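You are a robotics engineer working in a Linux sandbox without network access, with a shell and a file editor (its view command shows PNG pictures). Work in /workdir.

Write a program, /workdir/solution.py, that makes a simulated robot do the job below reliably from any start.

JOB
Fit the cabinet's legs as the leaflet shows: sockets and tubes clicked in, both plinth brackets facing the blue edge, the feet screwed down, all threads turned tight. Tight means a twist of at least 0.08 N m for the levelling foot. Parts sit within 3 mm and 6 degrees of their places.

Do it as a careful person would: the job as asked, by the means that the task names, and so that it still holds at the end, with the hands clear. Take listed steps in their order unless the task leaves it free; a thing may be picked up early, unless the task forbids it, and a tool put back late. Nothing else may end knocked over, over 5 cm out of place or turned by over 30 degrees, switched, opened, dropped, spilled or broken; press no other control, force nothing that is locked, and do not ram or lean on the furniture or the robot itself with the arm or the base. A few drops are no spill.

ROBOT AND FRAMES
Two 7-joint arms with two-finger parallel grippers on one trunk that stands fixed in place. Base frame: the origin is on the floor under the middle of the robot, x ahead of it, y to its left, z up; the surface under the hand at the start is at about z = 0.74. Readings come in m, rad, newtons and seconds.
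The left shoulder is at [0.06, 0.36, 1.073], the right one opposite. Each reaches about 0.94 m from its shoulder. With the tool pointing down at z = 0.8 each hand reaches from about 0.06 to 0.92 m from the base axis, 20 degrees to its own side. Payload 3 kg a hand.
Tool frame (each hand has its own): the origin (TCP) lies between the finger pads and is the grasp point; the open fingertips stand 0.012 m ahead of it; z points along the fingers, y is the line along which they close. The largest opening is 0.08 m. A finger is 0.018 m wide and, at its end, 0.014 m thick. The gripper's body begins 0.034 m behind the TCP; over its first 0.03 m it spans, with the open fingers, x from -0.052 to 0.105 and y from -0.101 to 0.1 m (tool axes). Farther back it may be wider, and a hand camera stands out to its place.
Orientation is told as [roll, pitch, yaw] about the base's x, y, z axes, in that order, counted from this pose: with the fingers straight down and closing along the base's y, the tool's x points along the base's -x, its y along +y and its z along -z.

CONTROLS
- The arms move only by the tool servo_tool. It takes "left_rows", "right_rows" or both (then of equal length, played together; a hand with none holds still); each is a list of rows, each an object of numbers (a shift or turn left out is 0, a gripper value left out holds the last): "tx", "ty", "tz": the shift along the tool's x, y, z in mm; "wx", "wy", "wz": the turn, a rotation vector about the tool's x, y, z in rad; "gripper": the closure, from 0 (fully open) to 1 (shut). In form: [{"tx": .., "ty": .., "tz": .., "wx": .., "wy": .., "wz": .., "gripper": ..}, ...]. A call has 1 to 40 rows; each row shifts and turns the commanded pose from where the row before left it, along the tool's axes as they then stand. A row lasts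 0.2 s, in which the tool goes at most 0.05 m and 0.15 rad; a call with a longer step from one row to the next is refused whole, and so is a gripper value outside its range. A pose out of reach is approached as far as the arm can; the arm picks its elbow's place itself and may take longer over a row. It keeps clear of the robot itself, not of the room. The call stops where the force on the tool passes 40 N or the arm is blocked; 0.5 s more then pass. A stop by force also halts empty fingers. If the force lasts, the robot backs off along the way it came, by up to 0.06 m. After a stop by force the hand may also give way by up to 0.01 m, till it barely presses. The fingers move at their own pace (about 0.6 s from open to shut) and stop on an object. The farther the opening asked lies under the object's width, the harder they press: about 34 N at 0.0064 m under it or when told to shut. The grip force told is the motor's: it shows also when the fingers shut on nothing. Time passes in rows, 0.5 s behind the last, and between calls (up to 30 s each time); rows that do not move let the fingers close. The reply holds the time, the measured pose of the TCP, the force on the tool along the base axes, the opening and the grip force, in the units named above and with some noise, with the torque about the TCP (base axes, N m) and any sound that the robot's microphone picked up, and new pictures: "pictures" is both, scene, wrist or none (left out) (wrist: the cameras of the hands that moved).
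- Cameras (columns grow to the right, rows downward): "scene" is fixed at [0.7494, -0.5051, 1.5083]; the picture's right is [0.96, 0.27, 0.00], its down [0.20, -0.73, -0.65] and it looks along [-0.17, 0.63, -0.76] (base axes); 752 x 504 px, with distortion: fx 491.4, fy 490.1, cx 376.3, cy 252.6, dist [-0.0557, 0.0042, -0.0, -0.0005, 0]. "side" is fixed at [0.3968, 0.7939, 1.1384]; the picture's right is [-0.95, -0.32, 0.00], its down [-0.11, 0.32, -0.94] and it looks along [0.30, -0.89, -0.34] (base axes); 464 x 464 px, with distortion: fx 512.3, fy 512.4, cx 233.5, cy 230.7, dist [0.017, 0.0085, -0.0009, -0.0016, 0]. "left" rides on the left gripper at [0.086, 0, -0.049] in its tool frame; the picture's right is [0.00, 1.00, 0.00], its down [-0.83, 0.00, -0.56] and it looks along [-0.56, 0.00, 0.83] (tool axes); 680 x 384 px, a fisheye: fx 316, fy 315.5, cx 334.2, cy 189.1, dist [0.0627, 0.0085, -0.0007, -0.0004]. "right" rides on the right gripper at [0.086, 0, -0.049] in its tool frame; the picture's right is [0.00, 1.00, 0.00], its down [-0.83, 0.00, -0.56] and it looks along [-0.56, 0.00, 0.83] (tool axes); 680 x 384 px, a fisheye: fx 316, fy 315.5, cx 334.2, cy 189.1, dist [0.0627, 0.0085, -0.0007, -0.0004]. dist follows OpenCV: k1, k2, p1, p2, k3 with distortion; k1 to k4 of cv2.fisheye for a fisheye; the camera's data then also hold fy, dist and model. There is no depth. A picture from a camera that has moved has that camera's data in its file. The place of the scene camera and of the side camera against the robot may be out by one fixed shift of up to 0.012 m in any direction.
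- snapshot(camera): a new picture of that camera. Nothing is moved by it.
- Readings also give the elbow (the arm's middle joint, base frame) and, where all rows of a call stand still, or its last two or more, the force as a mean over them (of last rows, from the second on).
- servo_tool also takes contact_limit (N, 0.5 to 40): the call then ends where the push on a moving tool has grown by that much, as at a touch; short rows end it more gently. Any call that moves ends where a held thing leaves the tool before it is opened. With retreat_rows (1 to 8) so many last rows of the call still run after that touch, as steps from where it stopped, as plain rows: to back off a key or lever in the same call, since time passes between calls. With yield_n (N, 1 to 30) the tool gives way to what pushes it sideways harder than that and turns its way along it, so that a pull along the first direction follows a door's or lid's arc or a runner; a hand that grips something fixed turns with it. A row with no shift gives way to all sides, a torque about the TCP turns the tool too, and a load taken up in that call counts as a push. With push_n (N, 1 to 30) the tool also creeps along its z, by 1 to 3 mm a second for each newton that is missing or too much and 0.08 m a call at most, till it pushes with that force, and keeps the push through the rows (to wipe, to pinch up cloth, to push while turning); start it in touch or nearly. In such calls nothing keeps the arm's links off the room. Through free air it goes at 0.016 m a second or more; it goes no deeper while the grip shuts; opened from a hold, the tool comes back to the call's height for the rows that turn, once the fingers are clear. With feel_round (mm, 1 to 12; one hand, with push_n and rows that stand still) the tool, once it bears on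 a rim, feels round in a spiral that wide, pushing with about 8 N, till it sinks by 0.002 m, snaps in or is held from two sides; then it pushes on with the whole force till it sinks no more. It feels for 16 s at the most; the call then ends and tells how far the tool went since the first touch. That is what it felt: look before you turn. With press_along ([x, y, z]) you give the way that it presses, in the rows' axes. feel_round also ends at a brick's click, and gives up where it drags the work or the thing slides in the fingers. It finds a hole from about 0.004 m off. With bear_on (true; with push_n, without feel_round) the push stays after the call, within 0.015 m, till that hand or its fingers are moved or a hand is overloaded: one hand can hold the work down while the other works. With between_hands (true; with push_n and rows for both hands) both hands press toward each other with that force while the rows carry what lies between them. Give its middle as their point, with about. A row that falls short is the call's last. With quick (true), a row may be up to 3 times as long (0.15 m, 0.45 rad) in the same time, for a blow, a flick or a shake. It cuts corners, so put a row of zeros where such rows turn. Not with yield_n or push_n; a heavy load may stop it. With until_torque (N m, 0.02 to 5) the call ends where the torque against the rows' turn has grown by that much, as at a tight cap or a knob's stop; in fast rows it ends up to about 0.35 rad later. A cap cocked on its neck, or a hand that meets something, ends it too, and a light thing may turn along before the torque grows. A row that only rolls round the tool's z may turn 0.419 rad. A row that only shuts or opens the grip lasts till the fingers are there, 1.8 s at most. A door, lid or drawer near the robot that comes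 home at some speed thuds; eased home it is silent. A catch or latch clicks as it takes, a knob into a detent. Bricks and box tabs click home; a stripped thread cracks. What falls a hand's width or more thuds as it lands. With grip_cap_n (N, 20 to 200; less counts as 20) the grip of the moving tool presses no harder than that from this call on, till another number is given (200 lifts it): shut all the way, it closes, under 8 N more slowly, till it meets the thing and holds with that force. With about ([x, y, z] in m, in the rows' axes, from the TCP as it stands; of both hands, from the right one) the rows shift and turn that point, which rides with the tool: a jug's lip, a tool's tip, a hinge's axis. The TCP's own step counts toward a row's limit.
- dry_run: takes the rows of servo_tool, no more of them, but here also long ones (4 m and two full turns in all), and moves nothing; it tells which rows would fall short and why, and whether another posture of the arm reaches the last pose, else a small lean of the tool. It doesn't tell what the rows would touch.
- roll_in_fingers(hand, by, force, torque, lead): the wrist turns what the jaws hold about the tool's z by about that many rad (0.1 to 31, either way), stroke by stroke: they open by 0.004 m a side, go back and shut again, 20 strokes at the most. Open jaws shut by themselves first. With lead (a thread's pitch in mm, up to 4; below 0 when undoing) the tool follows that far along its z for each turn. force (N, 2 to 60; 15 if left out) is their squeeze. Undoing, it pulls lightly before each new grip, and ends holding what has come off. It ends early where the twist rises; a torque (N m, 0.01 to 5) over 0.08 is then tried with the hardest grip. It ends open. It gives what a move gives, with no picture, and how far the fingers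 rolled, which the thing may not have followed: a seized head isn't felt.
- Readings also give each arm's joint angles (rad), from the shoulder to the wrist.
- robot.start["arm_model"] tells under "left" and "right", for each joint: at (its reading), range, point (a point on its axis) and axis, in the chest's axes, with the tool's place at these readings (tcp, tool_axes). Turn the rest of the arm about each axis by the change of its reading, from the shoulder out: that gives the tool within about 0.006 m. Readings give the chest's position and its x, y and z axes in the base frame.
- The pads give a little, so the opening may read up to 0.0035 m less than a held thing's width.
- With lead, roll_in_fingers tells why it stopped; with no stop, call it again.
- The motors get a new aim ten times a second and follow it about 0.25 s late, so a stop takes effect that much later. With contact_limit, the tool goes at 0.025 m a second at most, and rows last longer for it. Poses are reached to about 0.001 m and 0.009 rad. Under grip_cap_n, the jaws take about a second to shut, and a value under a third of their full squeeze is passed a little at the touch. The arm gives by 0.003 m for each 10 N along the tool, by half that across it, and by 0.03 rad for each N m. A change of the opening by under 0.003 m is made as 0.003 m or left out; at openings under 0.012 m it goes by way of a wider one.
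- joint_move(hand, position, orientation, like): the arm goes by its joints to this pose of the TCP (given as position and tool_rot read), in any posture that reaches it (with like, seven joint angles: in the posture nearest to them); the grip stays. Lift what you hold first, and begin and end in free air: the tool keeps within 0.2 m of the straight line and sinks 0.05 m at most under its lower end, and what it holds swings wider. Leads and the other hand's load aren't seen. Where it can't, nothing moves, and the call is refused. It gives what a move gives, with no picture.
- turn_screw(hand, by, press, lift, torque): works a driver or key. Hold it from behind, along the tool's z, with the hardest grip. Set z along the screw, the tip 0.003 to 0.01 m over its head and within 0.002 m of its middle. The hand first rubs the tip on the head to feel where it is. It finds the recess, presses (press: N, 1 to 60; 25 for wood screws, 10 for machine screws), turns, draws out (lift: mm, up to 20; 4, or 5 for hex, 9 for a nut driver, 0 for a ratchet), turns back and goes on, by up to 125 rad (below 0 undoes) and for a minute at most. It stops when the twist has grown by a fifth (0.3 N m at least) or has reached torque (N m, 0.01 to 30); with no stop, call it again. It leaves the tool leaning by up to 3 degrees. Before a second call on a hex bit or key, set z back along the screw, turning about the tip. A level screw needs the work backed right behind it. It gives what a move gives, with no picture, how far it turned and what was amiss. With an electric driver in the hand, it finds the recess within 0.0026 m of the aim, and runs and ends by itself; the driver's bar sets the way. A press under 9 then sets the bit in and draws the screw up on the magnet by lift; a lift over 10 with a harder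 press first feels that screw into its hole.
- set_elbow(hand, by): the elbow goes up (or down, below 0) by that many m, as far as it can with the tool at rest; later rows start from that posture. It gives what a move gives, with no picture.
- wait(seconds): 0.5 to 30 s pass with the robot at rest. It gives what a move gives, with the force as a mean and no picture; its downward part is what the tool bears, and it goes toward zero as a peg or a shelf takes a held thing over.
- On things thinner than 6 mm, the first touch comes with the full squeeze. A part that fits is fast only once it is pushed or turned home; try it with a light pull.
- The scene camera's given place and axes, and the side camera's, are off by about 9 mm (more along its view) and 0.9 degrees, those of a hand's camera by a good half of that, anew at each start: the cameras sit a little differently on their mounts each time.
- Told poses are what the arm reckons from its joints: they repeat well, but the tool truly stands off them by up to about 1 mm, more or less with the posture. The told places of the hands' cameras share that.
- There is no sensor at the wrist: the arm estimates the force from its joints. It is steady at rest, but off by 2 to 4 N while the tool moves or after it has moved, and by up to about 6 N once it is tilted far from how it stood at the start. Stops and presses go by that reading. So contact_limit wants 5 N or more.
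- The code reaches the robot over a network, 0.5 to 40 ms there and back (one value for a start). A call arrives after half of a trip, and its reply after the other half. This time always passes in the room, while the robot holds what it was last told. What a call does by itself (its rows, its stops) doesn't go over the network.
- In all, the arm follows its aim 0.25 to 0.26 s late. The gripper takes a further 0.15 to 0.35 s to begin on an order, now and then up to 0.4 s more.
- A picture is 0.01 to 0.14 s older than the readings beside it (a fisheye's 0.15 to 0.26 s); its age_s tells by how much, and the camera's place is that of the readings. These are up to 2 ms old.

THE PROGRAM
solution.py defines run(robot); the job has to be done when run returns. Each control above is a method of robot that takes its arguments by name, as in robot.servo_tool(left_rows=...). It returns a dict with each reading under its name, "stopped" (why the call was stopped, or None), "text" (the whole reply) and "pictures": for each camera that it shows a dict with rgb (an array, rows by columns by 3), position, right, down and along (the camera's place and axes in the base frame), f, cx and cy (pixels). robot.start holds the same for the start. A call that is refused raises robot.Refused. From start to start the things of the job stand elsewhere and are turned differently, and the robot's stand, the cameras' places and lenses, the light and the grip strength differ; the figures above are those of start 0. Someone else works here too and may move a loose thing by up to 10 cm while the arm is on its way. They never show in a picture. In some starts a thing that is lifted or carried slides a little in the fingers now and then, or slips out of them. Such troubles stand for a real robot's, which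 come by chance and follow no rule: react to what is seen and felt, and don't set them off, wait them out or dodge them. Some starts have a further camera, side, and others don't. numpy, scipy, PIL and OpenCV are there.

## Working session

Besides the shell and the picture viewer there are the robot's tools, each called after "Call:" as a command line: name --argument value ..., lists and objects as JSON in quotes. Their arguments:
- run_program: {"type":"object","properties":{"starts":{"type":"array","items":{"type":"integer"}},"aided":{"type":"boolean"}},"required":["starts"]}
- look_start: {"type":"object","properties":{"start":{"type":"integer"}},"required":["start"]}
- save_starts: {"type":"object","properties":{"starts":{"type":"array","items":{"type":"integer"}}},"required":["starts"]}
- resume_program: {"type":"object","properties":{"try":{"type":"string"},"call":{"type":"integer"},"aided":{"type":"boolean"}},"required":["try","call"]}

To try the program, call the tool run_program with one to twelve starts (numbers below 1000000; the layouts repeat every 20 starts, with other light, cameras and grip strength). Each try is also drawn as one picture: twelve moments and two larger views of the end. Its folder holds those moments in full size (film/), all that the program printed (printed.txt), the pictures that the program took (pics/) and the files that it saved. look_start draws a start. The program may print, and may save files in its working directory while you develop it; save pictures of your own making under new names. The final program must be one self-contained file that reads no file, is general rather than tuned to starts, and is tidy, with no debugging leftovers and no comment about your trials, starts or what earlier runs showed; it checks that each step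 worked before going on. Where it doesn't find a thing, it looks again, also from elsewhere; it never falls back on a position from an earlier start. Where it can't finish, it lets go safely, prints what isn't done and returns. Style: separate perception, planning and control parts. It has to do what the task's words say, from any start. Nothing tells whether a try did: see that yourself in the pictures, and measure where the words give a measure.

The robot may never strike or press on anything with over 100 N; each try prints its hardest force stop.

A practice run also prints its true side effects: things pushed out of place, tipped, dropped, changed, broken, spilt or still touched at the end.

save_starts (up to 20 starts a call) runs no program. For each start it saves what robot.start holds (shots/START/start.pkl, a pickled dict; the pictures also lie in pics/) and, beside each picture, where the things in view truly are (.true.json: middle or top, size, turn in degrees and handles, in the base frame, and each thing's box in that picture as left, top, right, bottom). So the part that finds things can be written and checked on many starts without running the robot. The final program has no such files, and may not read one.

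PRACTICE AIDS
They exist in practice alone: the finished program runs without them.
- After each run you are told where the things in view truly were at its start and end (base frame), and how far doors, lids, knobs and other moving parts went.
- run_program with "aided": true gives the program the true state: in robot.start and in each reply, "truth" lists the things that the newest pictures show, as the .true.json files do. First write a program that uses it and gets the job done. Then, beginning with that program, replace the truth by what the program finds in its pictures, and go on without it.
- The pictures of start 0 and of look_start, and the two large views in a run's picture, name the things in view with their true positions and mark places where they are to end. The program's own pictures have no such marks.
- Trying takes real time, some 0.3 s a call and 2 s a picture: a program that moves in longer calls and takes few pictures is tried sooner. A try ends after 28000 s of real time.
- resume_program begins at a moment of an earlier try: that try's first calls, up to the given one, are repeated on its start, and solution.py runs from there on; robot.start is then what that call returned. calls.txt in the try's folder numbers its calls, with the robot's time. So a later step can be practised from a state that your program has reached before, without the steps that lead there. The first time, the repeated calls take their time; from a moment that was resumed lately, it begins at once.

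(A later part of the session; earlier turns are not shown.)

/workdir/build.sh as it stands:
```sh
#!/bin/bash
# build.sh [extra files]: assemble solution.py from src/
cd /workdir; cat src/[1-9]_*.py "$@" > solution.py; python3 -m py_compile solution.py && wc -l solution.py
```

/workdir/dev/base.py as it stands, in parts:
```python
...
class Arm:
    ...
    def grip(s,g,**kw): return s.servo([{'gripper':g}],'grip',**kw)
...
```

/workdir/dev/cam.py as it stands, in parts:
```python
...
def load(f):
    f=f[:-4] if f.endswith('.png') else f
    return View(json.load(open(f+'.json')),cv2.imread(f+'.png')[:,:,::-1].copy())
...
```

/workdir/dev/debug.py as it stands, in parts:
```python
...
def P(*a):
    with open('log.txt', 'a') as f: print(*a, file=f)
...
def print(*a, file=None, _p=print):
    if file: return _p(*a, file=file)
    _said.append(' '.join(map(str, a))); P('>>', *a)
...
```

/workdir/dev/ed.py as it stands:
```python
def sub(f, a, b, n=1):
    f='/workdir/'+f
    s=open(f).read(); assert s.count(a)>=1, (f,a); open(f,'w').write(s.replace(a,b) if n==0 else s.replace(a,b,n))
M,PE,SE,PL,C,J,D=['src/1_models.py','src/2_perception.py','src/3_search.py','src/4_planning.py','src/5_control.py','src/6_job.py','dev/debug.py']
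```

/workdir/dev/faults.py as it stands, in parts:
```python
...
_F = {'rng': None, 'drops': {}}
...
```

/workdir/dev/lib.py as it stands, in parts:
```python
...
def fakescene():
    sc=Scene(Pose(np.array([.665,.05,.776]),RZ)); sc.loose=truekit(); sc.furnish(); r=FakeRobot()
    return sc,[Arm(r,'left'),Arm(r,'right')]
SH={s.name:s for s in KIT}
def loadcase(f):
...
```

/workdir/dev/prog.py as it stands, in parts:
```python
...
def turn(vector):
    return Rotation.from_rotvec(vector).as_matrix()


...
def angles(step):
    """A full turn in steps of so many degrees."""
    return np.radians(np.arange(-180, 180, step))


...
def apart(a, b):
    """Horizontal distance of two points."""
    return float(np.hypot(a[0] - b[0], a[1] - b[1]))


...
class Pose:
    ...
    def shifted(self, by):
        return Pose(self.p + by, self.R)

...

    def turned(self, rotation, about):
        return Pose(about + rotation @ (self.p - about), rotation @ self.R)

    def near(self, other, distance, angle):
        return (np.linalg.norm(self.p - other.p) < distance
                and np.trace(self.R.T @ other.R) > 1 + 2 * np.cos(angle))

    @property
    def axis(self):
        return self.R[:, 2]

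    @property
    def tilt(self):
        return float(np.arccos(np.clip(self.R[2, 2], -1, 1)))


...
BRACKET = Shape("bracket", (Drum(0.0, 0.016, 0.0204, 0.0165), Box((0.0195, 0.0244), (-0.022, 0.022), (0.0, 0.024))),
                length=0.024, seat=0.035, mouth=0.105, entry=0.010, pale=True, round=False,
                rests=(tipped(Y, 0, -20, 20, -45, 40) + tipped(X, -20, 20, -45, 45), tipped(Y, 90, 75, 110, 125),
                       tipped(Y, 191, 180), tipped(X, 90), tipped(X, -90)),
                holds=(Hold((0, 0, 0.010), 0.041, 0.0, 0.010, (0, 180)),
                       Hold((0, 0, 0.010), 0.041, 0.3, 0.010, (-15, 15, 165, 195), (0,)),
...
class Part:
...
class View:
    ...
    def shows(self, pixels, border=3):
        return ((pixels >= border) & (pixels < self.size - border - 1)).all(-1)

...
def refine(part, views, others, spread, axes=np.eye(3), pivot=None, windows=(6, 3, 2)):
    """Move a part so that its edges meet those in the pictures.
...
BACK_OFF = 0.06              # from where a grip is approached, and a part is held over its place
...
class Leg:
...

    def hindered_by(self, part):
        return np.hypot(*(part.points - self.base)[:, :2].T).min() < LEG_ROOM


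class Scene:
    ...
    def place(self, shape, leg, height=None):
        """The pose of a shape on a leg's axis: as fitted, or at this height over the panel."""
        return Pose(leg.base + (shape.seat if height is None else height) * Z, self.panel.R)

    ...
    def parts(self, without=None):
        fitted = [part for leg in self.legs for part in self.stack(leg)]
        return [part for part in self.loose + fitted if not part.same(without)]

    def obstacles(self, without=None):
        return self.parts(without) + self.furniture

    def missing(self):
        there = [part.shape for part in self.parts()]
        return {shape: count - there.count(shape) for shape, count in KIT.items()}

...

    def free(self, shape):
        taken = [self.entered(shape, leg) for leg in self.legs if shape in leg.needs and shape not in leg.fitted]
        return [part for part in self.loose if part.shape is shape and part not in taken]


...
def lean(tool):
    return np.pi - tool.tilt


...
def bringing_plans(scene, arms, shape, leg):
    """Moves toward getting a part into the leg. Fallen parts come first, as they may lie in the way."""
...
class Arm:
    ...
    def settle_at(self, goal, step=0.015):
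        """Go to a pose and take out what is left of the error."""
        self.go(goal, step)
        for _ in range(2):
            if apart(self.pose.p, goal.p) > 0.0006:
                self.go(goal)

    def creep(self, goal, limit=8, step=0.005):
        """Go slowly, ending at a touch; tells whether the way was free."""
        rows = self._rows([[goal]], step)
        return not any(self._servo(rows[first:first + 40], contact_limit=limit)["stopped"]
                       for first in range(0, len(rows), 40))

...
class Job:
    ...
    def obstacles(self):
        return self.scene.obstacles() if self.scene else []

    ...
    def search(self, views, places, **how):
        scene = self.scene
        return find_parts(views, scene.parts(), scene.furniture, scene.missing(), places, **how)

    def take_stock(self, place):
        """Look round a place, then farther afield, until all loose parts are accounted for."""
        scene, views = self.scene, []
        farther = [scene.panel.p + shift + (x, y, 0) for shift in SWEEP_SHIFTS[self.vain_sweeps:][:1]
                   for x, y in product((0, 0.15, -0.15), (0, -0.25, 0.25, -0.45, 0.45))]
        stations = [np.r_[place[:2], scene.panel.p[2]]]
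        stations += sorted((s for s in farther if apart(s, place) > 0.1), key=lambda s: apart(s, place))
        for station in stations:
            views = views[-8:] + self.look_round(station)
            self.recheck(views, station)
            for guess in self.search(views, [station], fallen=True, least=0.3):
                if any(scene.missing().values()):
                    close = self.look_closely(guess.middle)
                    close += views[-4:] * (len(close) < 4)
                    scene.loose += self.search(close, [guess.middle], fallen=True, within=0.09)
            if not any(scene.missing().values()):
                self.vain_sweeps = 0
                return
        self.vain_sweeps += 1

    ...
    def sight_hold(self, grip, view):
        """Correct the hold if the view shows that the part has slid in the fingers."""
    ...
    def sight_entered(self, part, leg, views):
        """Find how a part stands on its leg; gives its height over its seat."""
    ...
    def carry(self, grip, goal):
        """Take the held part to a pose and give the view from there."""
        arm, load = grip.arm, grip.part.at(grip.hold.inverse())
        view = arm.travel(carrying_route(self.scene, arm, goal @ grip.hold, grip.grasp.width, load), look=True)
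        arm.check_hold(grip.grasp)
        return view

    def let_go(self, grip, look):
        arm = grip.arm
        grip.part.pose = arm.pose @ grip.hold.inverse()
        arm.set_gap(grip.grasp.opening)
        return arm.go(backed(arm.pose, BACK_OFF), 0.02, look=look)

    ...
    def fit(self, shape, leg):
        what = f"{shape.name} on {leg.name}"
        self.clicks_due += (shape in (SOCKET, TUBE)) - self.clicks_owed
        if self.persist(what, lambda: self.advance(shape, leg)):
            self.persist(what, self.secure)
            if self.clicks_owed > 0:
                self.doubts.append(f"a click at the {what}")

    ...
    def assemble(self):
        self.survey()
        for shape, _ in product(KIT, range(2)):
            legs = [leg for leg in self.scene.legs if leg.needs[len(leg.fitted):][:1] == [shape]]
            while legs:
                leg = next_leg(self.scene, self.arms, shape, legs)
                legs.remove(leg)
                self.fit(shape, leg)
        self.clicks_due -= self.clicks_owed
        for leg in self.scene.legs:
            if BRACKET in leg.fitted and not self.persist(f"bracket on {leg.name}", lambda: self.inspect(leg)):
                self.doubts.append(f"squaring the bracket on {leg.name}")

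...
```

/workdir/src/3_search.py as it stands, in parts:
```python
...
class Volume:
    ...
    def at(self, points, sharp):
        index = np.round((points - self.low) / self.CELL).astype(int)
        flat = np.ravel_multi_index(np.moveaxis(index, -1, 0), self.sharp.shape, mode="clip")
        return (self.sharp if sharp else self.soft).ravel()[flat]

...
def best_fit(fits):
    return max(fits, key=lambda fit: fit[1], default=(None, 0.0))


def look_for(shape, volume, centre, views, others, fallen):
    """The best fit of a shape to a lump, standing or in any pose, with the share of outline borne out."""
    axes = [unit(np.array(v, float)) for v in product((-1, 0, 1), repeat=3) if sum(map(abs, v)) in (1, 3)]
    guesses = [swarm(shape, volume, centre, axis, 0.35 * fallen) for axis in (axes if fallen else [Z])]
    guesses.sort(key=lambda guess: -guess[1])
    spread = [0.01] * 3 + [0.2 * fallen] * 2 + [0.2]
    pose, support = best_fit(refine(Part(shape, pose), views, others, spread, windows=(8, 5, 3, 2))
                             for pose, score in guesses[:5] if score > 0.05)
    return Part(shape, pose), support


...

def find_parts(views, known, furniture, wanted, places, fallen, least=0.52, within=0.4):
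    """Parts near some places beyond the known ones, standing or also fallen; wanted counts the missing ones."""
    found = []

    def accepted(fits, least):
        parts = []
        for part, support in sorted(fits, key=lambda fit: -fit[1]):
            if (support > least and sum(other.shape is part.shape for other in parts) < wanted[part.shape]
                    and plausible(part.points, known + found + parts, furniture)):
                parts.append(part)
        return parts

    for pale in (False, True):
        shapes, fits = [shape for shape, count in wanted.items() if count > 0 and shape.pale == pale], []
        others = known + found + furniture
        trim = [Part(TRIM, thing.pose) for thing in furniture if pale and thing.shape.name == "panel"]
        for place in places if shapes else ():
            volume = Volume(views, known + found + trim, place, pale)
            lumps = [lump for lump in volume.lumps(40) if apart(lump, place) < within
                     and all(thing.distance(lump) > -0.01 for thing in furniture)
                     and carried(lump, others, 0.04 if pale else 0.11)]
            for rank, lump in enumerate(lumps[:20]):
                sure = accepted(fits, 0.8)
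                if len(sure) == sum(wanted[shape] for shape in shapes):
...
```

```bash
cd /workdir/dev; cat > t36.py <<'EOF'
from lib import *
from multiprocessing import Pool
def one(f):
    c=pickle.load(open(f,'rb'))
    if not c['wanted'].get('bracket') or not c['views']: return None
    V,sc,c=loadcase(f); out=[]
    for leg in sc.legs:
        if leg.needs[len(leg.fitted):][:1]!=[BRACKET] or apart(leg.base,c['centre'][0])>.15: continue
        t=time.time(); F=[]
        for a in angles(60):
            g=Part(BRACKET,Pose(sc.place(BRACKET,leg,BRACKET.mouth-.006).p,turn(.3*turn(a*Z)[:,0])@sc.panel.R))
            F.append(refine(g,V,sc.obstacles(),[.01]*3+[.2]*3,windows=(8,5,3,2)))
        b=best_fit(F)
        out.append(f"{f[14:]} n={len(V)} {leg.name} sups {np.sort([x[1] for x in F])[::-1][:3]} at {(b[0].p-leg.base)*1e3} tilt {np.degrees(b[0].tilt):.0f} {time.time()-t:.1f}s")
    return out
if __name__=='__main__':
    with Pool(2) as p:
        for o in p.imap(one,sorted(glob.glob('/workdir/runs/02[0-9]*/case*.pkl'))):
            if o: print('\n'.join(o),flush=True)
EOF
OMP_NUM_THREADS=1 timeout 500 python3 t36.py | cut -c1-150 | head -70
```

```text
024_start108/case30.pkl n=7 leg 2 sups [0.18 0.15 0.14] at [-0.4   3.73 96.03] tilt 13 1.1s
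025_start111/case06.pkl n=5 leg 1 sups [0.48 0.24 0.23] at [ -1.35 -10.89 104.12] tilt 15 0.6s
025_start111/case09.pkl n=3 leg 2 sups [0.27 0.25 0.24] at [-0.12  0.02 98.76] tilt 21 0.5s
025_start111/case10.pkl n=5 leg 2 sups [0.17 0.17 0.17] at [-0.16  2.15 97.27] tilt 11 0.7s
025_start112/case89.pkl n=11 leg 1 sups [0.19 0.19 0.18] at [-1.51 -1.04 99.24] tilt 15 1.5s
027_start127/case18.pkl n=5 leg 2 sups [0.26 0.24 0.22] at [ -2.94  -1.1  101.08] tilt 18 0.7s
027_start129/case07.pkl n=9 leg 1 sups [0.18 0.16 0.16] at [-0.42 -0.27 98.96] tilt 17 1.2s
027_start129/case07.pkl n=9 leg 2 sups [0.23 0.23 0.22] at [ 4.96  1.1  99.24] tilt 28 1.0s
027_start129/case15.pkl n=3 leg 2 sups [0.26 0.25 0.23] at [ 3.22  0.6  99.03] tilt 25 0.4s
027_start129/case16.pkl n=5 leg 2 sups [0.23 0.2  0.19] at [-1.    7.16 95.95] tilt 16 0.7s
028_start132/case01.pkl n=4 leg 1 sups [0.8  0.79 0.3 ] at [ 0.29 -0.68 97.93] tilt 18 0.6s
028_start132/case02.pkl n=8 leg 1 sups [0.79 0.79 0.32] at [-0.13 -0.73 97.55] tilt 18 1.1s
028_start132/case02.pkl n=8 leg 2 sups [0.17 0.14 0.14] at [-5.98  1.37 97.26] tilt 23 1.0s
028_start132/case03.pkl n=5 leg 1 sups [0.79 0.79 0.34] at [ 0.31 -0.6  97.34] tilt 18 0.7s
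028_start132/case04.pkl n=11 leg 1 sups [0.76 0.76 0.29] at [ 0.1  -0.31 97.61] tilt 18 1.5s
028_start132/case04.pkl n=11 leg 2 sups [0.17 0.16 0.14] at [-5.5   1.83 97.16] tilt 26 1.4s
028_start132/case05.pkl n=5 leg 1 sups [0.79 0.79 0.33] at [ 0.18 -0.69 97.67] tilt 17 0.7s
028_start132/case07.pkl n=5 leg 1 sups [0.81 0.8  0.34] at [ 0.32 -0.86 97.72] tilt 17 0.7s
028_start132/case09.pkl n=5 leg 1 sups [0.79 0.79 0.34] at [ 0.33 -0.61 98.12] tilt 18 0.7s
028_start132/case100.pkl n=4 leg 1 sups [0.2  0.18 0.17] at [ 2.21  0.7  98.27] tilt 17 0.5s
028_start132/case102.pkl n=4 leg 1 sups [0.26 0.24 0.23] at [-7.24  2.18 96.46] tilt 28 0.5s
028_start132/case103.pkl n=5 leg 1 sups [0.17 0.16 0.14] at [ -1.08  -0.43 100.23] tilt 15 0.7s
028_start132/case105.pkl n=4 leg 1 sups [0.22 0.22 0.2 ] at [ 0.69  0.05 96.92] tilt 18 0.5s
028_start132/case106.pkl n=5 leg 1 sups [0.18 0.18 0.15] at [ 0.67  0.02 99.99] tilt 22 0.7s
028_start132/case108.pkl n=4 leg 1 sups [0.2 0.2 0.2] at [ -1.37   0.54 102.57] tilt 16 0.6s
028_start132/case110.pkl n=4 leg 1 sups [0.23 0.21 0.21] at [ 1.77  1.9  99.27] tilt 14 0.5s
028_start132/case112.pkl n=4 leg 1 sups [0.22 0.2  0.19] at [ 1.74  2.11 99.42] tilt 14 0.6s
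028_start132/case115.pkl n=3 leg 2 sups [0.3  0.29 0.24] at [ -6.55   3.94 103.98] tilt 15 0.4s
028_start132/case116.pkl n=5 leg 2 sups [0.31 0.23 0.18] at [-5.34 -0.4  98.07] tilt 14 0.6s
028_start132/case117.pkl n=6 leg 2 sups [0.23 0.18 0.17] at [-1.08  1.19 95.47] tilt 16 0.7s
028_start132/case118.pkl n=5 leg 2 sups [0.27 0.24 0.23] at [-4.74 -1.43 95.23] tilt 13 0.6s
028_start132/case119.pkl n=4 leg 1 sups [0.21 0.21 0.21] at [-1.2   0.19 98.62] tilt 11 0.5s
028_start132/case120.pkl n=5 leg 1 sups [0.2  0.16 0.15] at [ 0.54 -1.15 99.25] tilt 16 0.7s
028_start132/case121.pkl n=6 leg 1 sups [0.22 0.19 0.16] at [-0.18  0.65 97.99] tilt 14 0.8s
028_start132/case122.pkl n=3 leg 2 sups [0.31 0.3  0.27] at [ -4.54   3.81 100.59] tilt 14 0.4s
028_start132/case123.pkl n=5 leg 2 sups [0.23 0.22 0.19] at [-1.36  0.42 96.04] tilt 18 0.6s
028_start132/case124.pkl n=6 leg 2 sups [0.26 0.21 0.21] at [-5.45 -1.47 94.47] tilt 20 0.7s
028_start132/case126.pkl n=4 leg 1 sups [0.21 0.2  0.19] at [ 1.07 -1.92 99.05] tilt 13 0.5s
028_start132/case127.pkl n=5 leg 1 sups [0.21 0.18 0.18] at [ 1.32 -1.03 99.12] tilt 18 0.6s
028_start132/case129.pkl n=3 leg 2 sups [0.32 0.28 0.28] at [ 3.09  2.03 96.29] tilt 19 0.4s
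028_start132/case130.pkl n=5 leg 2 sups [0.36 0.18 0.17] at [ -4.78  -1.5  100.08] tilt 9 0.6s
028_start132/case133.pkl n=3 leg 2 sups [0.32 0.26 0.26] at [ -5.23   0.24 102.67] tilt 12 0.4s
028_start132/case134.pkl n=5 leg 2 sups [0.33 0.21 0.2 ] at [-5.84  0.7  98.04] tilt 14 0.6s
028_start132/case135.pkl n=6 leg 2 sups [0.22 0.2  0.19] at [ -6.19  -0.85 102.64] tilt 14 0.7s
028_start132/case137.pkl n=3 leg 2 sups [0.32 0.3  0.24] at [ -6.29   2.17 102.87] tilt 19 0.4s
028_start132/case138.pkl n=5 leg 2 sups [0.31 0.25 0.23] at [-4.71  3.61 97.84] tilt 18 0.6s
028_start132/case140.pkl n=6 leg 2 sups [0.23 0.21 0.21] at [ -6.34  -1.   102.79] tilt 19 0.8s
028_start132/case141.pkl n=3 leg 2 sups [0.25 0.24 0.24] at [ 5.14  1.54 97.37] tilt 21 0.4s
028_start132/case142.pkl n=5 leg 2 sups [0.32 0.24 0.23] at [-4.84 -0.89 99.6 ] tilt 9 0.6s
028_start132/case145.pkl n=4 leg 1 sups [0.22 0.21 0.2 ] at [ 0.05  0.92 97.41] tilt 13 0.5s
028_start132/case146.pkl n=5 leg 1 sups [0.18 0.18 0.16] at [-0.2   0.38 99.86] tilt 21 0.7s
028_start132/case147.pkl n=6 leg 1 sups [0.21 0.19 0.17] at [-0.52  0.67 96.96] tilt 15 0.9s
028_start132/case149.pkl n=3 leg 2 sups [0.28 0.28 0.27] at [ 1.59  1.15 90.53] tilt 6 0.4s
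028_start132/case150.pkl n=5 leg 2 sups [0.27 0.19 0.19] at [-5.08 -0.23 98.87] tilt 13 0.6s
028_start132/case153.pkl n=4 leg 1 sups [0.23 0.19 0.19] at [ -1.63  -2.27 102.75] tilt 17 0.6s
028_start132/case154.pkl n=5 leg 1 sups [0.26 0.22 0.2 ] at [-0.64  8.32 94.87] tilt 16 0.7s
028_start132/case156.pkl n=4 leg 1 sups [0.25 0.23 0.22] at [-7.3   0.78 98.1 ] tilt 25 0.5s
028_start132/case157.pkl n=5 leg 1 sups [0.17 0.15 0.15] at [ -0.05  -0.33 100.97] tilt 18 0.7s
028_start132/case158.pkl n=5 leg 1 sups [0.17 0.16 0.15] at [ 0.16  0.32 98.71] tilt 12 0.8s
028_start132/case159.pkl n=3 leg 2 sups [0.3  0.27 0.27] at [ -7.45   0.37 103.86] tilt 18 0.4s
028_start132/case160.pkl n=5 leg 2 sups [0.3  0.27 0.22] at [-6.05  1.33 97.57] tilt 18 0.6s
028_start132/case161.pkl n=6 leg 2 sups [0.22 0.22 0.21] at [-5.62 -1.03 95.2 ] tilt 21 0.8s
028_start132/case163.pkl n=3 leg 2 sups [0.36 0.28 0.28] at [-1.15  4.   93.57] tilt 26 0.4s
028_start132/case164.pkl n=5 leg 2 sups [0.33 0.25 0.24] at [ -5.39   0.25 100.46] tilt 10 0.7s
028_start132/case166.pkl n=5 leg 2 sups [0.42 0.36 0.31] at [ 10.84  -1.01 111.17] tilt 19 0.6s
028_start132/case167.pkl n=4 leg 1 sups [0.26 0.22 0.21] at [ -0.86   0.04 100.56] tilt 16 0.6s
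028_start132/case170.pkl n=4 leg 1 sups [0.24 0.23 0.22] at [ 2.12 -5.01 95.28] tilt 25 0.5s
028_start132/case171.pkl n=5 leg 1 sups [0.18 0.17 0.16] at [-0.49  1.62 96.52] tilt 14 0.7s
028_start132/case172.pkl n=4 leg 1 sups [0.3  0.25 0.25] at [ -6.39  -3.99 100.31] tilt 26 0.6s
028_start132/case174.pkl n=4 leg 1 sups [0.23 0.22 0.21] at [ 3.19 -4.27 96.2 ] tilt 23 0.5s
```

```bash
cd /workdir/dev; cat > /tmp/e.py <<'EOF'
import sys; sys.path.insert(0,'/workdir/dev')
from ed import *
sub(SE,'''def look_for(shape, volume, centre, views, others, fallen):
    """The best fit of a shape to a lump, standing or in any pose, with the share of outline borne out."""
''','''def follow_up(guess, views, others, fallen):
    """The part that a rough guess leads to, with the share of its outline that is borne out."""
    pose, support = refine(guess, views, others, [0.01] * 3 + [0.2 * fallen] * 2 + [0.2], windows=(8, 5, 3, 2))
    return guess.at(pose), support


def look_for(shape, volume, centre, views, others, fallen):
    """The best fit of a shape to a lump, standing or in any pose."""
''')
sub(SE,'''    spread = [0.01] * 3 + [0.2 * fallen] * 2 + [0.2]
    pose, support = best_fit(refine(Part(shape, pose), views, others, spread, windows=(8, 5, 3, 2))
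                             for pose, score in guesses[:5] if score > 0.05)
    return Part(shape, pose), support
''','''    return best_fit(follow_up(Part(shape, pose), views, others, fallen) for pose, score in guesses[:5] if score > 0.05)
''')
sub(SE,'''def find_parts(views, known, furniture, wanted, places, fallen, least=0.52, within=0.4):
    """Parts near some places beyond the known ones, standing or also fallen; wanted counts the missing ones."""
''','''def find_parts(views, known, furniture, wanted, places, fallen, hunches=(), least=0.52, within=0.4):
    """Parts near some places beyond the known ones, standing or also fallen.

    wanted counts the missing ones. The hunches are tried even where no lump shows.
    """
''')
sub(SE,'''        shapes, fits = [shape for shape, count in wanted.items() if count > 0 and shape.pale == pale], []
        others = known + found + furniture
''','''        shapes = [shape for shape, count in wanted.items() if count > 0 and shape.pale == pale]
        others = known + found + furniture
        fits = [follow_up(hunch, views, others, fallen) for hunch in hunches if hunch.shape in shapes]
        fits = [fit for fit in fits if fit[1] > 0.6]
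''')
sub(PL,'''    def hindered_by(self, part):''','''    @property
    def due(self):
        """The shape that it needs next, if any."""
        return next(iter(self.needs[len(self.fitted):]), None)

    def hindered_by(self, part):''')
sub(PL,'''    def free(self, shape):
''','''    def perches(self, place):
        """The ways in which a bracket may have stuck askew on the rim of a tube near a place."""
        return [Part(BRACKET, self.place(BRACKET, leg, BRACKET.mouth - 0.006) @ Pose(0 * Z, turn(0.3 * way[:, 0])))
                for leg, way in product(self.legs, turn(angles(60)[:, None] * Z))
                if leg.due is BRACKET and apart(leg.base, place) < 0.15]

    def free(self, shape):
''')
sub(J,'''            legs = [leg for leg in self.scene.legs if leg.needs[len(leg.fitted):][:1] == [shape]]''','''            legs = [leg for leg in self.scene.legs if leg.due is shape]''')
sub(J,'''fallen=True, least=0.3):''','''fallen=True, hunches=scene.perches(station), least=0.3):''')
sub(J,'''                    scene.loose += self.search(close, [guess.middle], fallen=True, within=0.09)''','''                    scene.loose += self.search(close, [guess.middle], fallen=True, hunches=[guess], within=0.09)''')
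EOF
python3 /tmp/e.py; cat faults.py; awk 'length>120' ../src/*.py
```

```text
# ---------------- development fault injection (not part of the final file) ----------------
_F = {'rng': None, 'drops': {}}
DROP, SLIDE, MOST, TILT, YAW = 0.3, 0.1, 1, 0.0, 0.5
_carry, _pick, _init, _rd, _sh = Job.carry, Job.pick, Job.__init__, Job.run_down, Job.sight_hold
def _finit(self, robot):
    _F['rng'] = np.random.default_rng(int(abs(robot.start['pictures']['left']['f']) * 1e3 + np.asarray(robot.start['pictures']['left']['rgb']).sum()) + SEED); _init(self, robot)
def _fpick(self, grip):
    _pick(self, grip); rng = _F['rng']; grip.fresh = True; grip.tilted = False
    if rng.random() < SLIDE:
        d = Pose(np.array([rng.uniform(-.002, .002), 0, rng.uniform(-.005, .005)]), turn(rng.uniform(-.15, .15) * Y))
        grip.hold = grip.hold @ d; P('## FAULT slide', d.p * 1e3, _rv(d.R))
    elif grip.part.shape is FOOT and rng.random() < TILT:
        grip.hold = grip.hold @ Pose(0 * Z, turn(0.065 * Y)); grip.tilted = True; P('## FAULT tilt')
def _fsh(self, grip, view):
    return grip.part.at(view.tool @ grip.hold.inverse()) if grip.tilted else _sh(self, grip, view)
def _frd(self, grip, axes, leg):
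    rng = _F['rng']; _rd(self, grip, axes, leg)
    if rng.random() < YAW:
        a = rng.choice([-1, 1]) * rng.uniform(0.09, 0.6); arm = grip.arm
        P('## FAULT yaw %.0f' % np.degrees(a))
        arm.creep(arm.pose.turned(turn(a * Z), leg.base), 12)
        grip.hold = Pose(0 * Z, turn(a * Z)) @ grip.hold
def _fcarry(self, grip, goal):
    rng, arm, shape = _F['rng'], grip.arm, grip.part.shape
    if getattr(grip, 'fresh', False) and _F['drops'].get(shape, 0) < MOST and rng.random() < DROP * (1 + (shape is BRACKET)):
        _F['drops'][shape] = _F['drops'].get(shape, 0) + 1
        way = carrying_route(self.scene, arm, goal @ grip.hold, grip.grasp.width, grip.part.at(grip.hold.inverse()))
        rows = arm._rows(way, 0.04); k = min(int(rng.integers(1, 7)), len(rows) - 1)
        rows = rows[:k + 2]; rows[k] = dict(rows[k], gripper=1 - min(WIDEST, grip.grasp.width + 0.008) / WIDEST)
        P('## FAULT drop', shape.name, k)
        arm._servo(rows + [{}] * 3); arm._servo([{'gripper': 1.0}]); arm.holding = False
        r = arm.robot.snapshot(camera='scene')
        if r.get('truth'):
            P('## truth', [(np.round(t['centre'], 3).tolist(), t.get('tilt'), t.get('yaw')) for t in r['truth'] if shape.name in t['name']])
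        raise Setback('the part slipped out of the fingers')
    grip.fresh = False
    return _carry(self, grip, goal)
Job.carry, Job.pick, Job.__init__, Job.run_down, Job.sight_hold = _fcarry, _fpick, _finit, _frd, _fsh
SEED = 0
```

```bash
cd /workdir/dev; cat > /tmp/e.py <<'EOF'
import sys; sys.path.insert(0,'/workdir/dev')
from ed import *
sub(J,'''fallen=True, hunches=scene.perches(station), least=0.3):''','''fallen=True, least=0.3):''')
sub(J,'''fallen=True, hunches=[guess], within=0.09)''','''fallen=True, within=0.09)''')
sub(J,'''        return find_parts(views, scene.parts(), scene.furniture, scene.missing(), places, **how)''',
'''        hunches = [hunch for place in places for hunch in scene.perches(place)]
        return find_parts(views, scene.parts(), scene.furniture, scene.missing(), places, hunches=hunches, **how)''')
s=open('/workdir/dev/faults.py').read()
s=s.replace("Job.carry, Job.pick,","""_li = Job.lead_in
COCK = 0.0
def _fli(self, grip, axes, leg):
    rng, arm = _F['rng'], grip.arm
    if grip.part.shape is BRACKET and _F.get('cocks', 0) < 2 and not getattr(leg, 'cocked', 0) and rng.random() < COCK:
        _F['cocks'] = _F.get('cocks', 0) + 1; leg.cocked = 1
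        self.sight_hold(grip, self.carry(grip, Pose(leg.base + (BRACKET.mouth + BACK_OFF) * Z, axes)))
        a = rng.uniform(-np.pi, np.pi); t = rng.uniform(0.2, 0.4); P('## FAULT cock %.0f %.0f' % tuple(np.degrees([a, t])))
        over = Pose(leg.base + (BRACKET.mouth + 0.009) * Z, turn(t * turn(a * Z)[:, 0]) @ axes) @ grip.hold
        arm.settle_at(over); arm.creep(over.shifted(-0.02 * Z), 5, 0.0015)
        self.scene.loose.append(grip.part)
        self.sight_entered(grip.part, leg, [self.let_go(grip, look=True)]); return
    return _li(self, grip, axes, leg)
Job.lead_in = _fli
Job.carry, Job.pick,""")
open('/workdir/dev/faults.py','w').write(s)
EOF
python3 /tmp/e.py; awk 'length>120' ../src/*.py
cat > t37.py <<'EOF'
from lib import *
for k in (1,2,3,9,100,166):
    V,sc,c=loadcase(f'/workdir/runs/028_start132/case{k:02d}.pkl'); t=time.time()
    r=find_parts(V,sc.parts(),sc.furniture,{SH[n]:v for n,v in c['wanted'].items()},c['centre'],True,hunches=sc.perches(c['centre'][0]),**c['k'])
    print(k,c['k'],[(p.shape.name,p.pose.p*1e3,round(np.degrees(p.pose.tilt))) for p in r],'%.1f'%(time.time()-t))
    if k==3:
        sc.loose+=r; arms=fakescene()[1]; leg=sc.legs[0]
        for pl in islice(bringing_plans(sc,arms,BRACKET,leg),3): print('  plan',pl.arm.side,pl.grip.part.middle*1e3,pl.enters,np.degrees(lean(pl.grip.tool)),pl.grip.grasp.width)
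EOF
python3 t37.py; python3 t19.py | tail -5
```

```text
1 {'least': 0.3} [('bracket', array([575.36, -49.81, 873.38]), 18)] 8.8
2 {'least': 0.3} [('bracket', array([574.94, -49.86, 873.  ]), 18)] 13.7
3 {'within': 0.09} [('bracket', array([575.38, -49.73, 872.79]), 18)] 7.2
  plan right [571.76 -49.7  884.23] True 17.546556011988095 0.041
  plan left [571.76 -49.7  884.23] True 17.546556011988095 0.041
  plan left [571.76 -49.7  884.23] True 17.546556011988095 0.041
9 {'within': 0.09} [('bracket', array([575.4 , -49.73, 873.57]), 18)] 7.2
100 {'least': 0.3} [('foot', array([ 593.54, -204.15,  780.13]), 0), ('bracket', array([817.12, -39.64, 943.52]), 150)] 8.8
166 {'within': 0.09} [] 1.4
All four legs are fitted.
225 3.091691017150879
```

```bash
cd /workdir; cp -r src src_029; sed -i 's/^COCK = 0.0/COCK = 0.8/' dev/faults.py; ./build.sh dev/debug.py dev/faults.py
```

```text
2164 solution.py
```

Call:
run_program --starts '[134,135,136,137,138,139]' --aided true

```text
start 134: the program crashed; ended at 0 s after 0 calls; force stops 0; side effects: none; picture: runs/029_start134/film.png
truly, at the start (base frame, m): plinth bracket middle [0.788, 0.308, 0.77], turned -90.0 degrees; plinth bracket middle [0.788, -0.208, 0.77], turned -90.0 degrees; leg socket middle [0.54, 0.263, 0.783], turned -90.0 degrees; leg socket middle [0.63, 0.263, 0.783], turned -90.0 degrees; leg socket middle [0.54, 0.353, 0.783], turned -90.0 degrees; leg socket middle [0.63, 0.353, 0.783], turned -90.0 degrees; leg tube middle [0.715, 0.263, 0.808], turned -90.0 degrees; leg tube middle [0.715, 0.353, 0.808], turned -90.0 degrees; leg tube middle [0.715, -0.163, 0.808], turned -90.0 degrees; leg tube middle [0.715, -0.253, 0.808], turned -90.0 degrees; levelling foot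 middle [0.54, -0.163, 0.796], turned -90.0 degrees; levelling foot middle [0.63, -0.163, 0.796], turned -90.0 degrees; levelling foot middle [0.54, -0.253, 0.796], turned -90.0 degrees; levelling foot middle [0.63, -0.253, 0.796], turned -90.0 degrees; cabinet floor panel middle [0.665, 0.05, 0.767], turned -90.0 degrees; cabinet legs board middle [0.66, 0.05, 0.76], turned -90.0 degrees
truly, at the end (base frame, m): plinth bracket middle [0.788, 0.308, 0.77], turned -90.0 degrees; plinth bracket middle [0.788, -0.208, 0.77], turned -90.0 degrees; leg socket middle [0.54, 0.263, 0.783], turned -90.0 degrees; leg socket middle [0.63, 0.263, 0.783], turned -90.0 degrees; leg socket middle [0.54, 0.353, 0.783], turned -90.0 degrees; leg socket middle [0.63, 0.353, 0.783], turned -90.0 degrees; leg tube middle [0.715, 0.263, 0.808], turned -90.0 degrees; leg tube middle [0.715, 0.353, 0.808], turned -90.0 degrees; leg tube middle [0.715, -0.163, 0.808], turned -90.0 degrees; leg tube middle [0.715, -0.253, 0.808], turned -90.0 degrees; levelling foot middle [0.54, -0.163, 0.796], turned -90.0 degrees; levelling foot middle [0.63, -0.163, 0.796], turned -90.0 degrees; levelling foot middle [0.54, -0.253, 0.796], turned -90.0 degrees; levelling foot middle [0.63, -0.253, 0.796], turned -90.0 degrees; cabinet floor panel middle [0.665, 0.05, 0.767], turned -90.0 degrees; cabinet legs board middle [0.66, 0.05, 0.76], turned -90.0 degrees
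Traceback (most recent call last):
  File "solution.py", line 2101, in <module>
    _carry, _pick, _init, _rd, _sh = _li = Job.lead_in
    ^^^^^^^^^^^^^^^^^^^^^^^^^^^^^^
TypeError: cannot unpack non-iterable function object

start 135: the program crashed; ended at 0 s after 0 calls; force stops 0; side effects: none; picture: runs/029_start135/film.png
truly, at the start (base frame, m): plinth bracket middle [0.788, 0.308, 0.77], turned -90.0 degrees; plinth bracket middle [0.788, -0.208, 0.77], turned -90.0 degrees; leg socket middle [0.54, 0.263, 0.783], turned -90.0 degrees; leg socket middle [0.63, 0.263, 0.783], turned -90.0 degrees; leg socket middle [0.54, 0.353, 0.783], turned -90.0 degrees; leg socket middle [0.63, 0.353, 0.783], turned -90.0 degrees; leg tube middle [0.715, 0.263, 0.808], turned -90.0 degrees; leg tube middle [0.715, 0.353, 0.808], turned -90.0 degrees; leg tube middle [0.715, -0.163, 0.808], turned -90.0 degrees; leg tube middle [0.715, -0.253, 0.808], turned -90.0 degrees; levelling foot middle [0.54, -0.163, 0.796], turned -90.0 degrees; levelling foot middle [0.63, -0.163, 0.796], turned -90.0 degrees; levelling foot middle [0.54, -0.253, 0.796], turned -90.0 degrees; levelling foot middle [0.63, -0.253, 0.796], turned -90.0 degrees; cabinet floor panel middle [0.665, 0.05, 0.767], turned -90.0 degrees; cabinet legs board middle [0.66, 0.05, 0.76], turned -90.0 degrees
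truly, at the end (base frame, m): plinth bracket middle [0.788, 0.308, 0.77], turned -90.0 degrees; plinth bracket middle [0.788, -0.208, 0.77], turned -90.0 degrees; leg socket middle [0.54, 0.263, 0.783], turned -90.0 degrees; leg socket middle [0.63, 0.263, 0.783], turned -90.0 degrees; leg socket middle [0.54, 0.353, 0.783], turned -90.0 degrees; leg socket middle [0.63, 0.353, 0.783], turned -90.0 degrees; leg tube middle [0.715, 0.263, 0.808], turned -90.0 degrees; leg tube middle [0.715, 0.353, 0.808], turned -90.0 degrees; leg tube middle [0.715, -0.163, 0.808], turned -90.0 degrees; leg tube middle [0.715, -0.253, 0.808], turned -90.0 degrees; levelling foot middle [0.54, -0.163, 0.796], turned -90.0 degrees; levelling foot middle [0.63, -0.163, 0.796], turned -90.0 degrees; levelling foot middle [0.54, -0.253, 0.796], turned -90.0 degrees; levelling foot middle [0.63, -0.253, 0.796], turned -90.0 degrees; cabinet floor panel middle [0.665, 0.05, 0.767], turned -90.0 degrees; cabinet legs board middle [0.66, 0.05, 0.76], turned -90.0 degrees
Traceback (most recent call last):
  File "solution.py", line 2101, in <module>
    _carry, _pick, _init, _rd, _sh = _li = Job.lead_in
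    ^^^^^^^^^^^^^^^^^^^^^^^^^^^^^^
TypeError: cannot unpack non-iterable function object

start 136: the program crashed; ended at 0 s after 0 calls; force stops 0; side effects: none; picture: runs/029_start136/film.png
truly, at the start (base frame, m): plinth bracket middle [0.788, 0.308, 0.77], turned -90.0 degrees; plinth bracket middle [0.788, -0.208, 0.77], turned -90.0 degrees; leg socket middle [0.54, 0.263, 0.783], turned -90.0 degrees; leg socket middle [0.63, 0.263, 0.783], turned -90.0 degrees; leg socket middle [0.54, 0.353, 0.783], turned -90.0 degrees; leg socket middle [0.63, 0.353, 0.783], turned -90.0 degrees; leg tube middle [0.715, 0.263, 0.808], turned -90.0 degrees; leg tube middle [0.715, 0.353, 0.808], turned -90.0 degrees; leg tube middle [0.715, -0.163, 0.808], turned -90.0 degrees; leg tube middle [0.715, -0.253, 0.808], turned -90.0 degrees; levelling foot middle [0.54, -0.163, 0.796], turned -90.0 degrees; levelling foot middle [0.63, -0.163, 0.796], turned -90.0 degrees; levelling foot middle [0.54, -0.253, 0.796], turned -90.0 degrees; levelling foot middle [0.63, -0.253, 0.796], turned -90.0 degrees; cabinet floor panel middle [0.665, 0.05, 0.767], turned -90.0 degrees; cabinet legs board middle [0.66, 0.05, 0.76], turned -90.0 degrees
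truly, at the end (base frame, m): plinth bracket middle [0.788, 0.308, 0.77], turned -90.0 degrees; plinth bracket middle [0.788, -0.208, 0.77], turned -90.0 degrees; leg socket middle [0.54, 0.263, 0.783], turned -90.0 degrees; leg socket middle [0.63, 0.263, 0.783], turned -90.0 degrees; leg socket middle [0.54, 0.353, 0.783], turned -90.0 degrees; leg socket middle [0.63, 0.353, 0.783], turned -90.0 degrees; leg tube middle [0.715, 0.263, 0.808], turned -90.0 degrees; leg tube middle [0.715, 0.353, 0.808], turned -90.0 degrees; leg tube middle [0.715, -0.163, 0.808], turned -90.0 degrees; leg tube middle [0.715, -0.253, 0.808], turned -90.0 degrees; levelling foot middle [0.54, -0.163, 0.796], turned -90.0 degrees; levelling foot middle [0.63, -0.163, 0.796], turned -90.0 degrees; levelling foot middle [0.54, -0.253, 0.796], turned -90.0 degrees; levelling foot middle [0.63, -0.253, 0.796], turned -90.0 degrees; cabinet floor panel middle [0.665, 0.05, 0.767], turned -90.0 degrees; cabinet legs board middle [0.66, 0.05, 0.76], turned -90.0 degrees
Traceback (most recent call last):
  File "solution.py", line 2101, in <module>
    _carry, _pick, _init, _rd, _sh = _li = Job.lead_in
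    ^^^^^^^^^^^^^^^^^^^^^^^^^^^^^^
TypeError: cannot unpack non-iterable function object

start 137: the program crashed; ended at 0 s after 0 calls; force stops 0; side effects: none; picture: runs/029_start137/film.png
truly, at the start (base frame, m): plinth bracket middle [0.788, 0.308, 0.77], turned -90.0 degrees; plinth bracket middle [0.788, -0.208, 0.77], turned -90.0 degrees; leg socket middle [0.54, 0.263, 0.783], turned -90.0 degrees; leg socket middle [0.63, 0.263, 0.783], turned -90.0 degrees; leg socket middle [0.54, 0.353, 0.783], turned -90.0 degrees; leg socket middle [0.63, 0.353, 0.783], turned -90.0 degrees; leg tube middle [0.715, 0.263, 0.808], turned -90.0 degrees; leg tube middle [0.715, 0.353, 0.808], turned -90.0 degrees; leg tube middle [0.715, -0.163, 0.808], turned -90.0 degrees; leg tube middle [0.715, -0.253, 0.808], turned -90.0 degrees; levelling foot middle [0.54, -0.163, 0.796], turned -90.0 degrees; levelling foot middle [0.63, -0.163, 0.796], turned -90.0 degrees; levelling foot middle [0.54, -0.253, 0.796], turned -90.0 degrees; levelling foot middle [0.63, -0.253, 0.796], turned -90.0 degrees; cabinet floor panel middle [0.665, 0.05, 0.767], turned -90.0 degrees; cabinet legs board middle [0.66, 0.05, 0.76], turned -90.0 degrees
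truly, at the end (base frame, m): plinth bracket middle [0.788, 0.308, 0.77], turned -90.0 degrees; plinth bracket middle [0.788, -0.208, 0.77], turned -90.0 degrees; leg socket middle [0.54, 0.263, 0.783], turned -90.0 degrees; leg socket middle [0.63, 0.263, 0.783], turned -90.0 degrees; leg socket middle [0.54, 0.353, 0.783], turned -90.0 degrees; leg socket middle [0.63, 0.353, 0.783], turned -90.0 degrees; leg tube middle [0.715, 0.263, 0.808], turned -90.0 degrees; leg tube middle [0.715, 0.353, 0.808], turned -90.0 degrees; leg tube middle [0.715, -0.163, 0.808], turned -90.0 degrees; leg tube middle [0.715, -0.253, 0.808], turned -90.0 degrees; levelling foot middle [0.54, -0.163, 0.796], turned -90.0 degrees; levelling foot middle [0.63, -0.163, 0.796], turned -90.0 degrees; levelling foot middle [0.54, -0.253, 0.796], turned -90.0 degrees; levelling foot middle [0.63, -0.253, 0.796], turned -90.0 degrees; cabinet floor panel middle [0.665, 0.05, 0.767], turned -90.0 degrees; cabinet legs board middle [0.66, 0.05, 0.76], turned -90.0 degrees
Traceback (most recent call last):
  File "solution.py", line 2101, in <module>
    _carry, _pick, _init, _rd, _sh = _li = Job.lead_in
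    ^^^^^^^^^^^^^^^^^^^^^^^^^^^^^^
TypeError: cannot unpack non-iterable function object

start 138: the program crashed; ended at 0 s after 0 calls; force stops 0; side effects: none; picture: runs/029_start138/film.png
truly, at the start (base frame, m): plinth bracket middle [0.788, 0.308, 0.77], turned -90.0 degrees; plinth bracket middle [0.788, -0.208, 0.77], turned -90.0 degrees; leg socket middle [0.54, 0.263, 0.783], turned -90.0 degrees; leg socket middle [0.63, 0.263, 0.783], turned -90.0 degrees; leg socket middle [0.54, 0.353, 0.783], turned -90.0 degrees; leg socket middle [0.63, 0.353, 0.783], turned -90.0 degrees; leg tube middle [0.715, 0.263, 0.808], turned -90.0 degrees; leg tube middle [0.715, 0.353, 0.808], turned -90.0 degrees; leg tube middle [0.715, -0.163, 0.808], turned -90.0 degrees; leg tube middle [0.715, -0.253, 0.808], turned -90.0 degrees; levelling foot middle [0.54, -0.163, 0.796], turned -90.0 degrees; levelling foot middle [0.63, -0.163, 0.796], turned -90.0 degrees; levelling foot middle [0.54, -0.253, 0.796], turned -90.0 degrees; levelling foot middle [0.63, -0.253, 0.796], turned -90.0 degrees; cabinet floor panel middle [0.665, 0.05, 0.767], turned -90.0 degrees; cabinet legs board middle [0.66, 0.05, 0.76], turned -90.0 degrees
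truly, at the end (base frame, m): plinth bracket middle [0.788, 0.308, 0.77], turned -90.0 degrees; plinth bracket middle [0.788, -0.208, 0.77], turned -90.0 degrees; leg socket middle [0.54, 0.263, 0.783], turned -90.0 degrees; leg socket middle [0.63, 0.263, 0.783], turned -90.0 degrees; leg socket middle [0.54, 0.353, 0.783], turned -90.0 degrees; leg socket middle [0.63, 0.353, 0.783], turned -90.0 degrees; leg tube middle [0.715, 0.263, 0.808], turned -90.0 degrees; leg tube middle [0.715, 0.353, 0.808], turned -90.0 degrees; leg tube middle [0.715, -0.163, 0.808], turned -90.0 degrees; leg tube middle [0.715, -0.253, 0.808], turned -90.0 degrees; levelling foot middle [0.54, -0.163, 0.796], turned -90.0 degrees; levelling foot middle [0.63, -0.163, 0.796], turned -90.0 degrees; levelling foot middle [0.54, -0.253, 0.796], turned -90.0 degrees; levelling foot middle [0.63, -0.253, 0.796], turned -90.0 degrees; cabinet floor panel middle [0.665, 0.05, 0.767], turned -90.0 degrees; cabinet legs board middle [0.66, 0.05, 0.76], turned -90.0 degrees
Traceback (most recent call last):
  File "solution.py", line 2101, in <module>
    _carry, _pick, _init, _rd, _sh = _li = Job.lead_in
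    ^^^^^^^^^^^^^^^^^^^^^^^^^^^^^^
TypeError: cannot unpack non-iterable function object

start 139: the program crashed; ended at 0 s after 0 calls; force stops 0; side effects: none; picture: runs/029_start139/film.png
truly, at the start (base frame, m): plinth bracket middle [0.788, 0.308, 0.77], turned -90.0 degrees; plinth bracket middle [0.788, -0.208, 0.77], turned -90.0 degrees; leg socket middle [0.54, 0.263, 0.783], turned -90.0 degrees; leg socket middle [0.63, 0.263, 0.783], turned -90.0 degrees; leg socket middle [0.54, 0.353, 0.783], turned -90.0 degrees; leg socket middle [0.63, 0.353, 0.783], turned -90.0 degrees; leg tube middle [0.715, 0.263, 0.808], turned -90.0 degrees; leg tube middle [0.715, 0.353, 0.808], turned -90.0 degrees; leg tube middle [0.715, -0.163, 0.808], turned -90.0 degrees; leg tube middle [0.715, -0.253, 0.808], turned -90.0 degrees; levelling foot middle [0.54, -0.163, 0.796], turned -90.0 degrees; levelling foot middle [0.63, -0.163, 0.796], turned -90.0 degrees; levelling foot middle [0.54, -0.253, 0.796], turned -90.0 degrees; levelling foot middle [0.63, -0.253, 0.796], turned -90.0 degrees; cabinet floor panel middle [0.665, 0.05, 0.767], turned -90.0 degrees; cabinet legs board middle [0.66, 0.05, 0.76], turned -90.0 degrees
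truly, at the end (base frame, m): plinth bracket middle [0.788, 0.308, 0.77], turned -90.0 degrees; plinth bracket middle [0.788, -0.208, 0.77], turned -90.0 degrees; leg socket middle [0.54, 0.263, 0.783], turned -90.0 degrees; leg socket middle [0.63, 0.263, 0.783], turned -90.0 degrees; leg socket middle [0.54, 0.353, 0.783], turned -90.0 degrees; leg socket middle [0.63, 0.353, 0.783], turned -90.0 degrees; leg tube middle [0.715, 0.263, 0.808], turned -90.0 degrees; leg tube middle [0.715, 0.353, 0.808], turned -90.0 degrees; leg tube middle [0.715, -0.163, 0.808], turned -90.0 degrees; leg tube middle [0.715, -0.253, 0.808], turned -90.0 degrees; levelling foot middle [0.54, -0.163, 0.796], turned -90.0 degrees; levelling foot middle [0.63, -0.163, 0.796], turned -90.0 degrees; levelling foot middle [0.54, -0.253, 0.796], turned -90.0 degrees; levelling foot middle [0.63, -0.253, 0.796], turned -90.0 degrees; cabinet floor panel middle [0.665, 0.05, 0.767], turned -90.0 degrees; cabinet legs board middle [0.66, 0.05, 0.76], turned -90.0 degrees
Traceback (most recent call last):
  File "solution.py", line 2101, in <module>
    _carry, _pick, _init, _rd, _sh = _li = Job.lead_in
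    ^^^^^^^^^^^^^^^^^^^^^^^^^^^^^^
TypeError: cannot unpack non-iterable function object
```

```bash
cd /workdir; python3 - <<'EOF'
s=open('dev/faults.py').read()
a=s.index('_li = Job.lead_in'); b=s.index('Job.lead_in = _fli\n')+len('Job.lead_in = _fli\n')
s=s[:a]+s[b:]
open('dev/faults.py','w').write(s)
EOF
sed -n 1,8p dev/faults.py; tail -22 dev/faults.py; echo 'python3 -c "import runpy; runpy.run_path(\"solution.py\")[\"run\"]" && echo imports' >> build.sh; ./build.sh dev/debug.py dev/faults.py
```

```text
# ---------------- development fault injection (not part of the final file) ----------------
_F = {'rng': None, 'drops': {}}
DROP, SLIDE, MOST, TILT, YAW = 0.3, 0.1, 1, 0.0, 0.5
_carry, _pick, _init, _rd, _sh = Job.carry, Job.pick, Job.__init__, Job.run_down, Job.sight_hold
def _finit(self, robot):
    _F['rng'] = np.random.default_rng(int(abs(robot.start['pictures']['left']['f']) * 1e3 + np.asarray(robot.start['pictures']['left']['rgb']).sum()) + SEED); _init(self, robot)
        r = arm.robot.snapshot(camera='scene')
        if r.get('truth'):
            P('## truth', [(np.round(t['centre'], 3).tolist(), t.get('tilt'), t.get('yaw')) for t in r['truth'] if shape.name in t['name']])
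        raise Setback('the part slipped out of the fingers')
    grip.fresh = False
    return _carry(self, grip, goal)
_li = Job.lead_in
COCK = 0.8
def _fli(self, grip, axes, leg):
    rng, arm = _F['rng'], grip.arm
    if grip.part.shape is BRACKET and _F.get('cocks', 0) < 2 and not getattr(leg, 'cocked', 0) and rng.random() < COCK:
        _F['cocks'] = _F.get('cocks', 0) + 1; leg.cocked = 1
        self.sight_hold(grip, self.carry(grip, Pose(leg.base + (BRACKET.mouth + BACK_OFF) * Z, axes)))
        a = rng.uniform(-np.pi, np.pi); t = rng.uniform(0.2, 0.4); P('## FAULT cock %.0f %.0f' % tuple(np.degrees([a, t])))
        over = Pose(leg.base + (BRACKET.mouth + 0.009) * Z, turn(t * turn(a * Z)[:, 0]) @ axes) @ grip.hold
        arm.settle_at(over); arm.creep(over.shifted(-0.02 * Z), 5, 0.0015)
        self.scene.loose.append(grip.part)
        self.sight_entered(grip.part, leg, [self.let_go(grip, look=True)]); return
    return _li(self, grip, axes, leg)
Job.lead_in = _fli
Job.carry, Job.pick, Job.__init__, Job.run_down, Job.sight_hold = _fcarry, _fpick, _finit, _frd, _fsh
SEED = 0
2150 solution.py
imports
```

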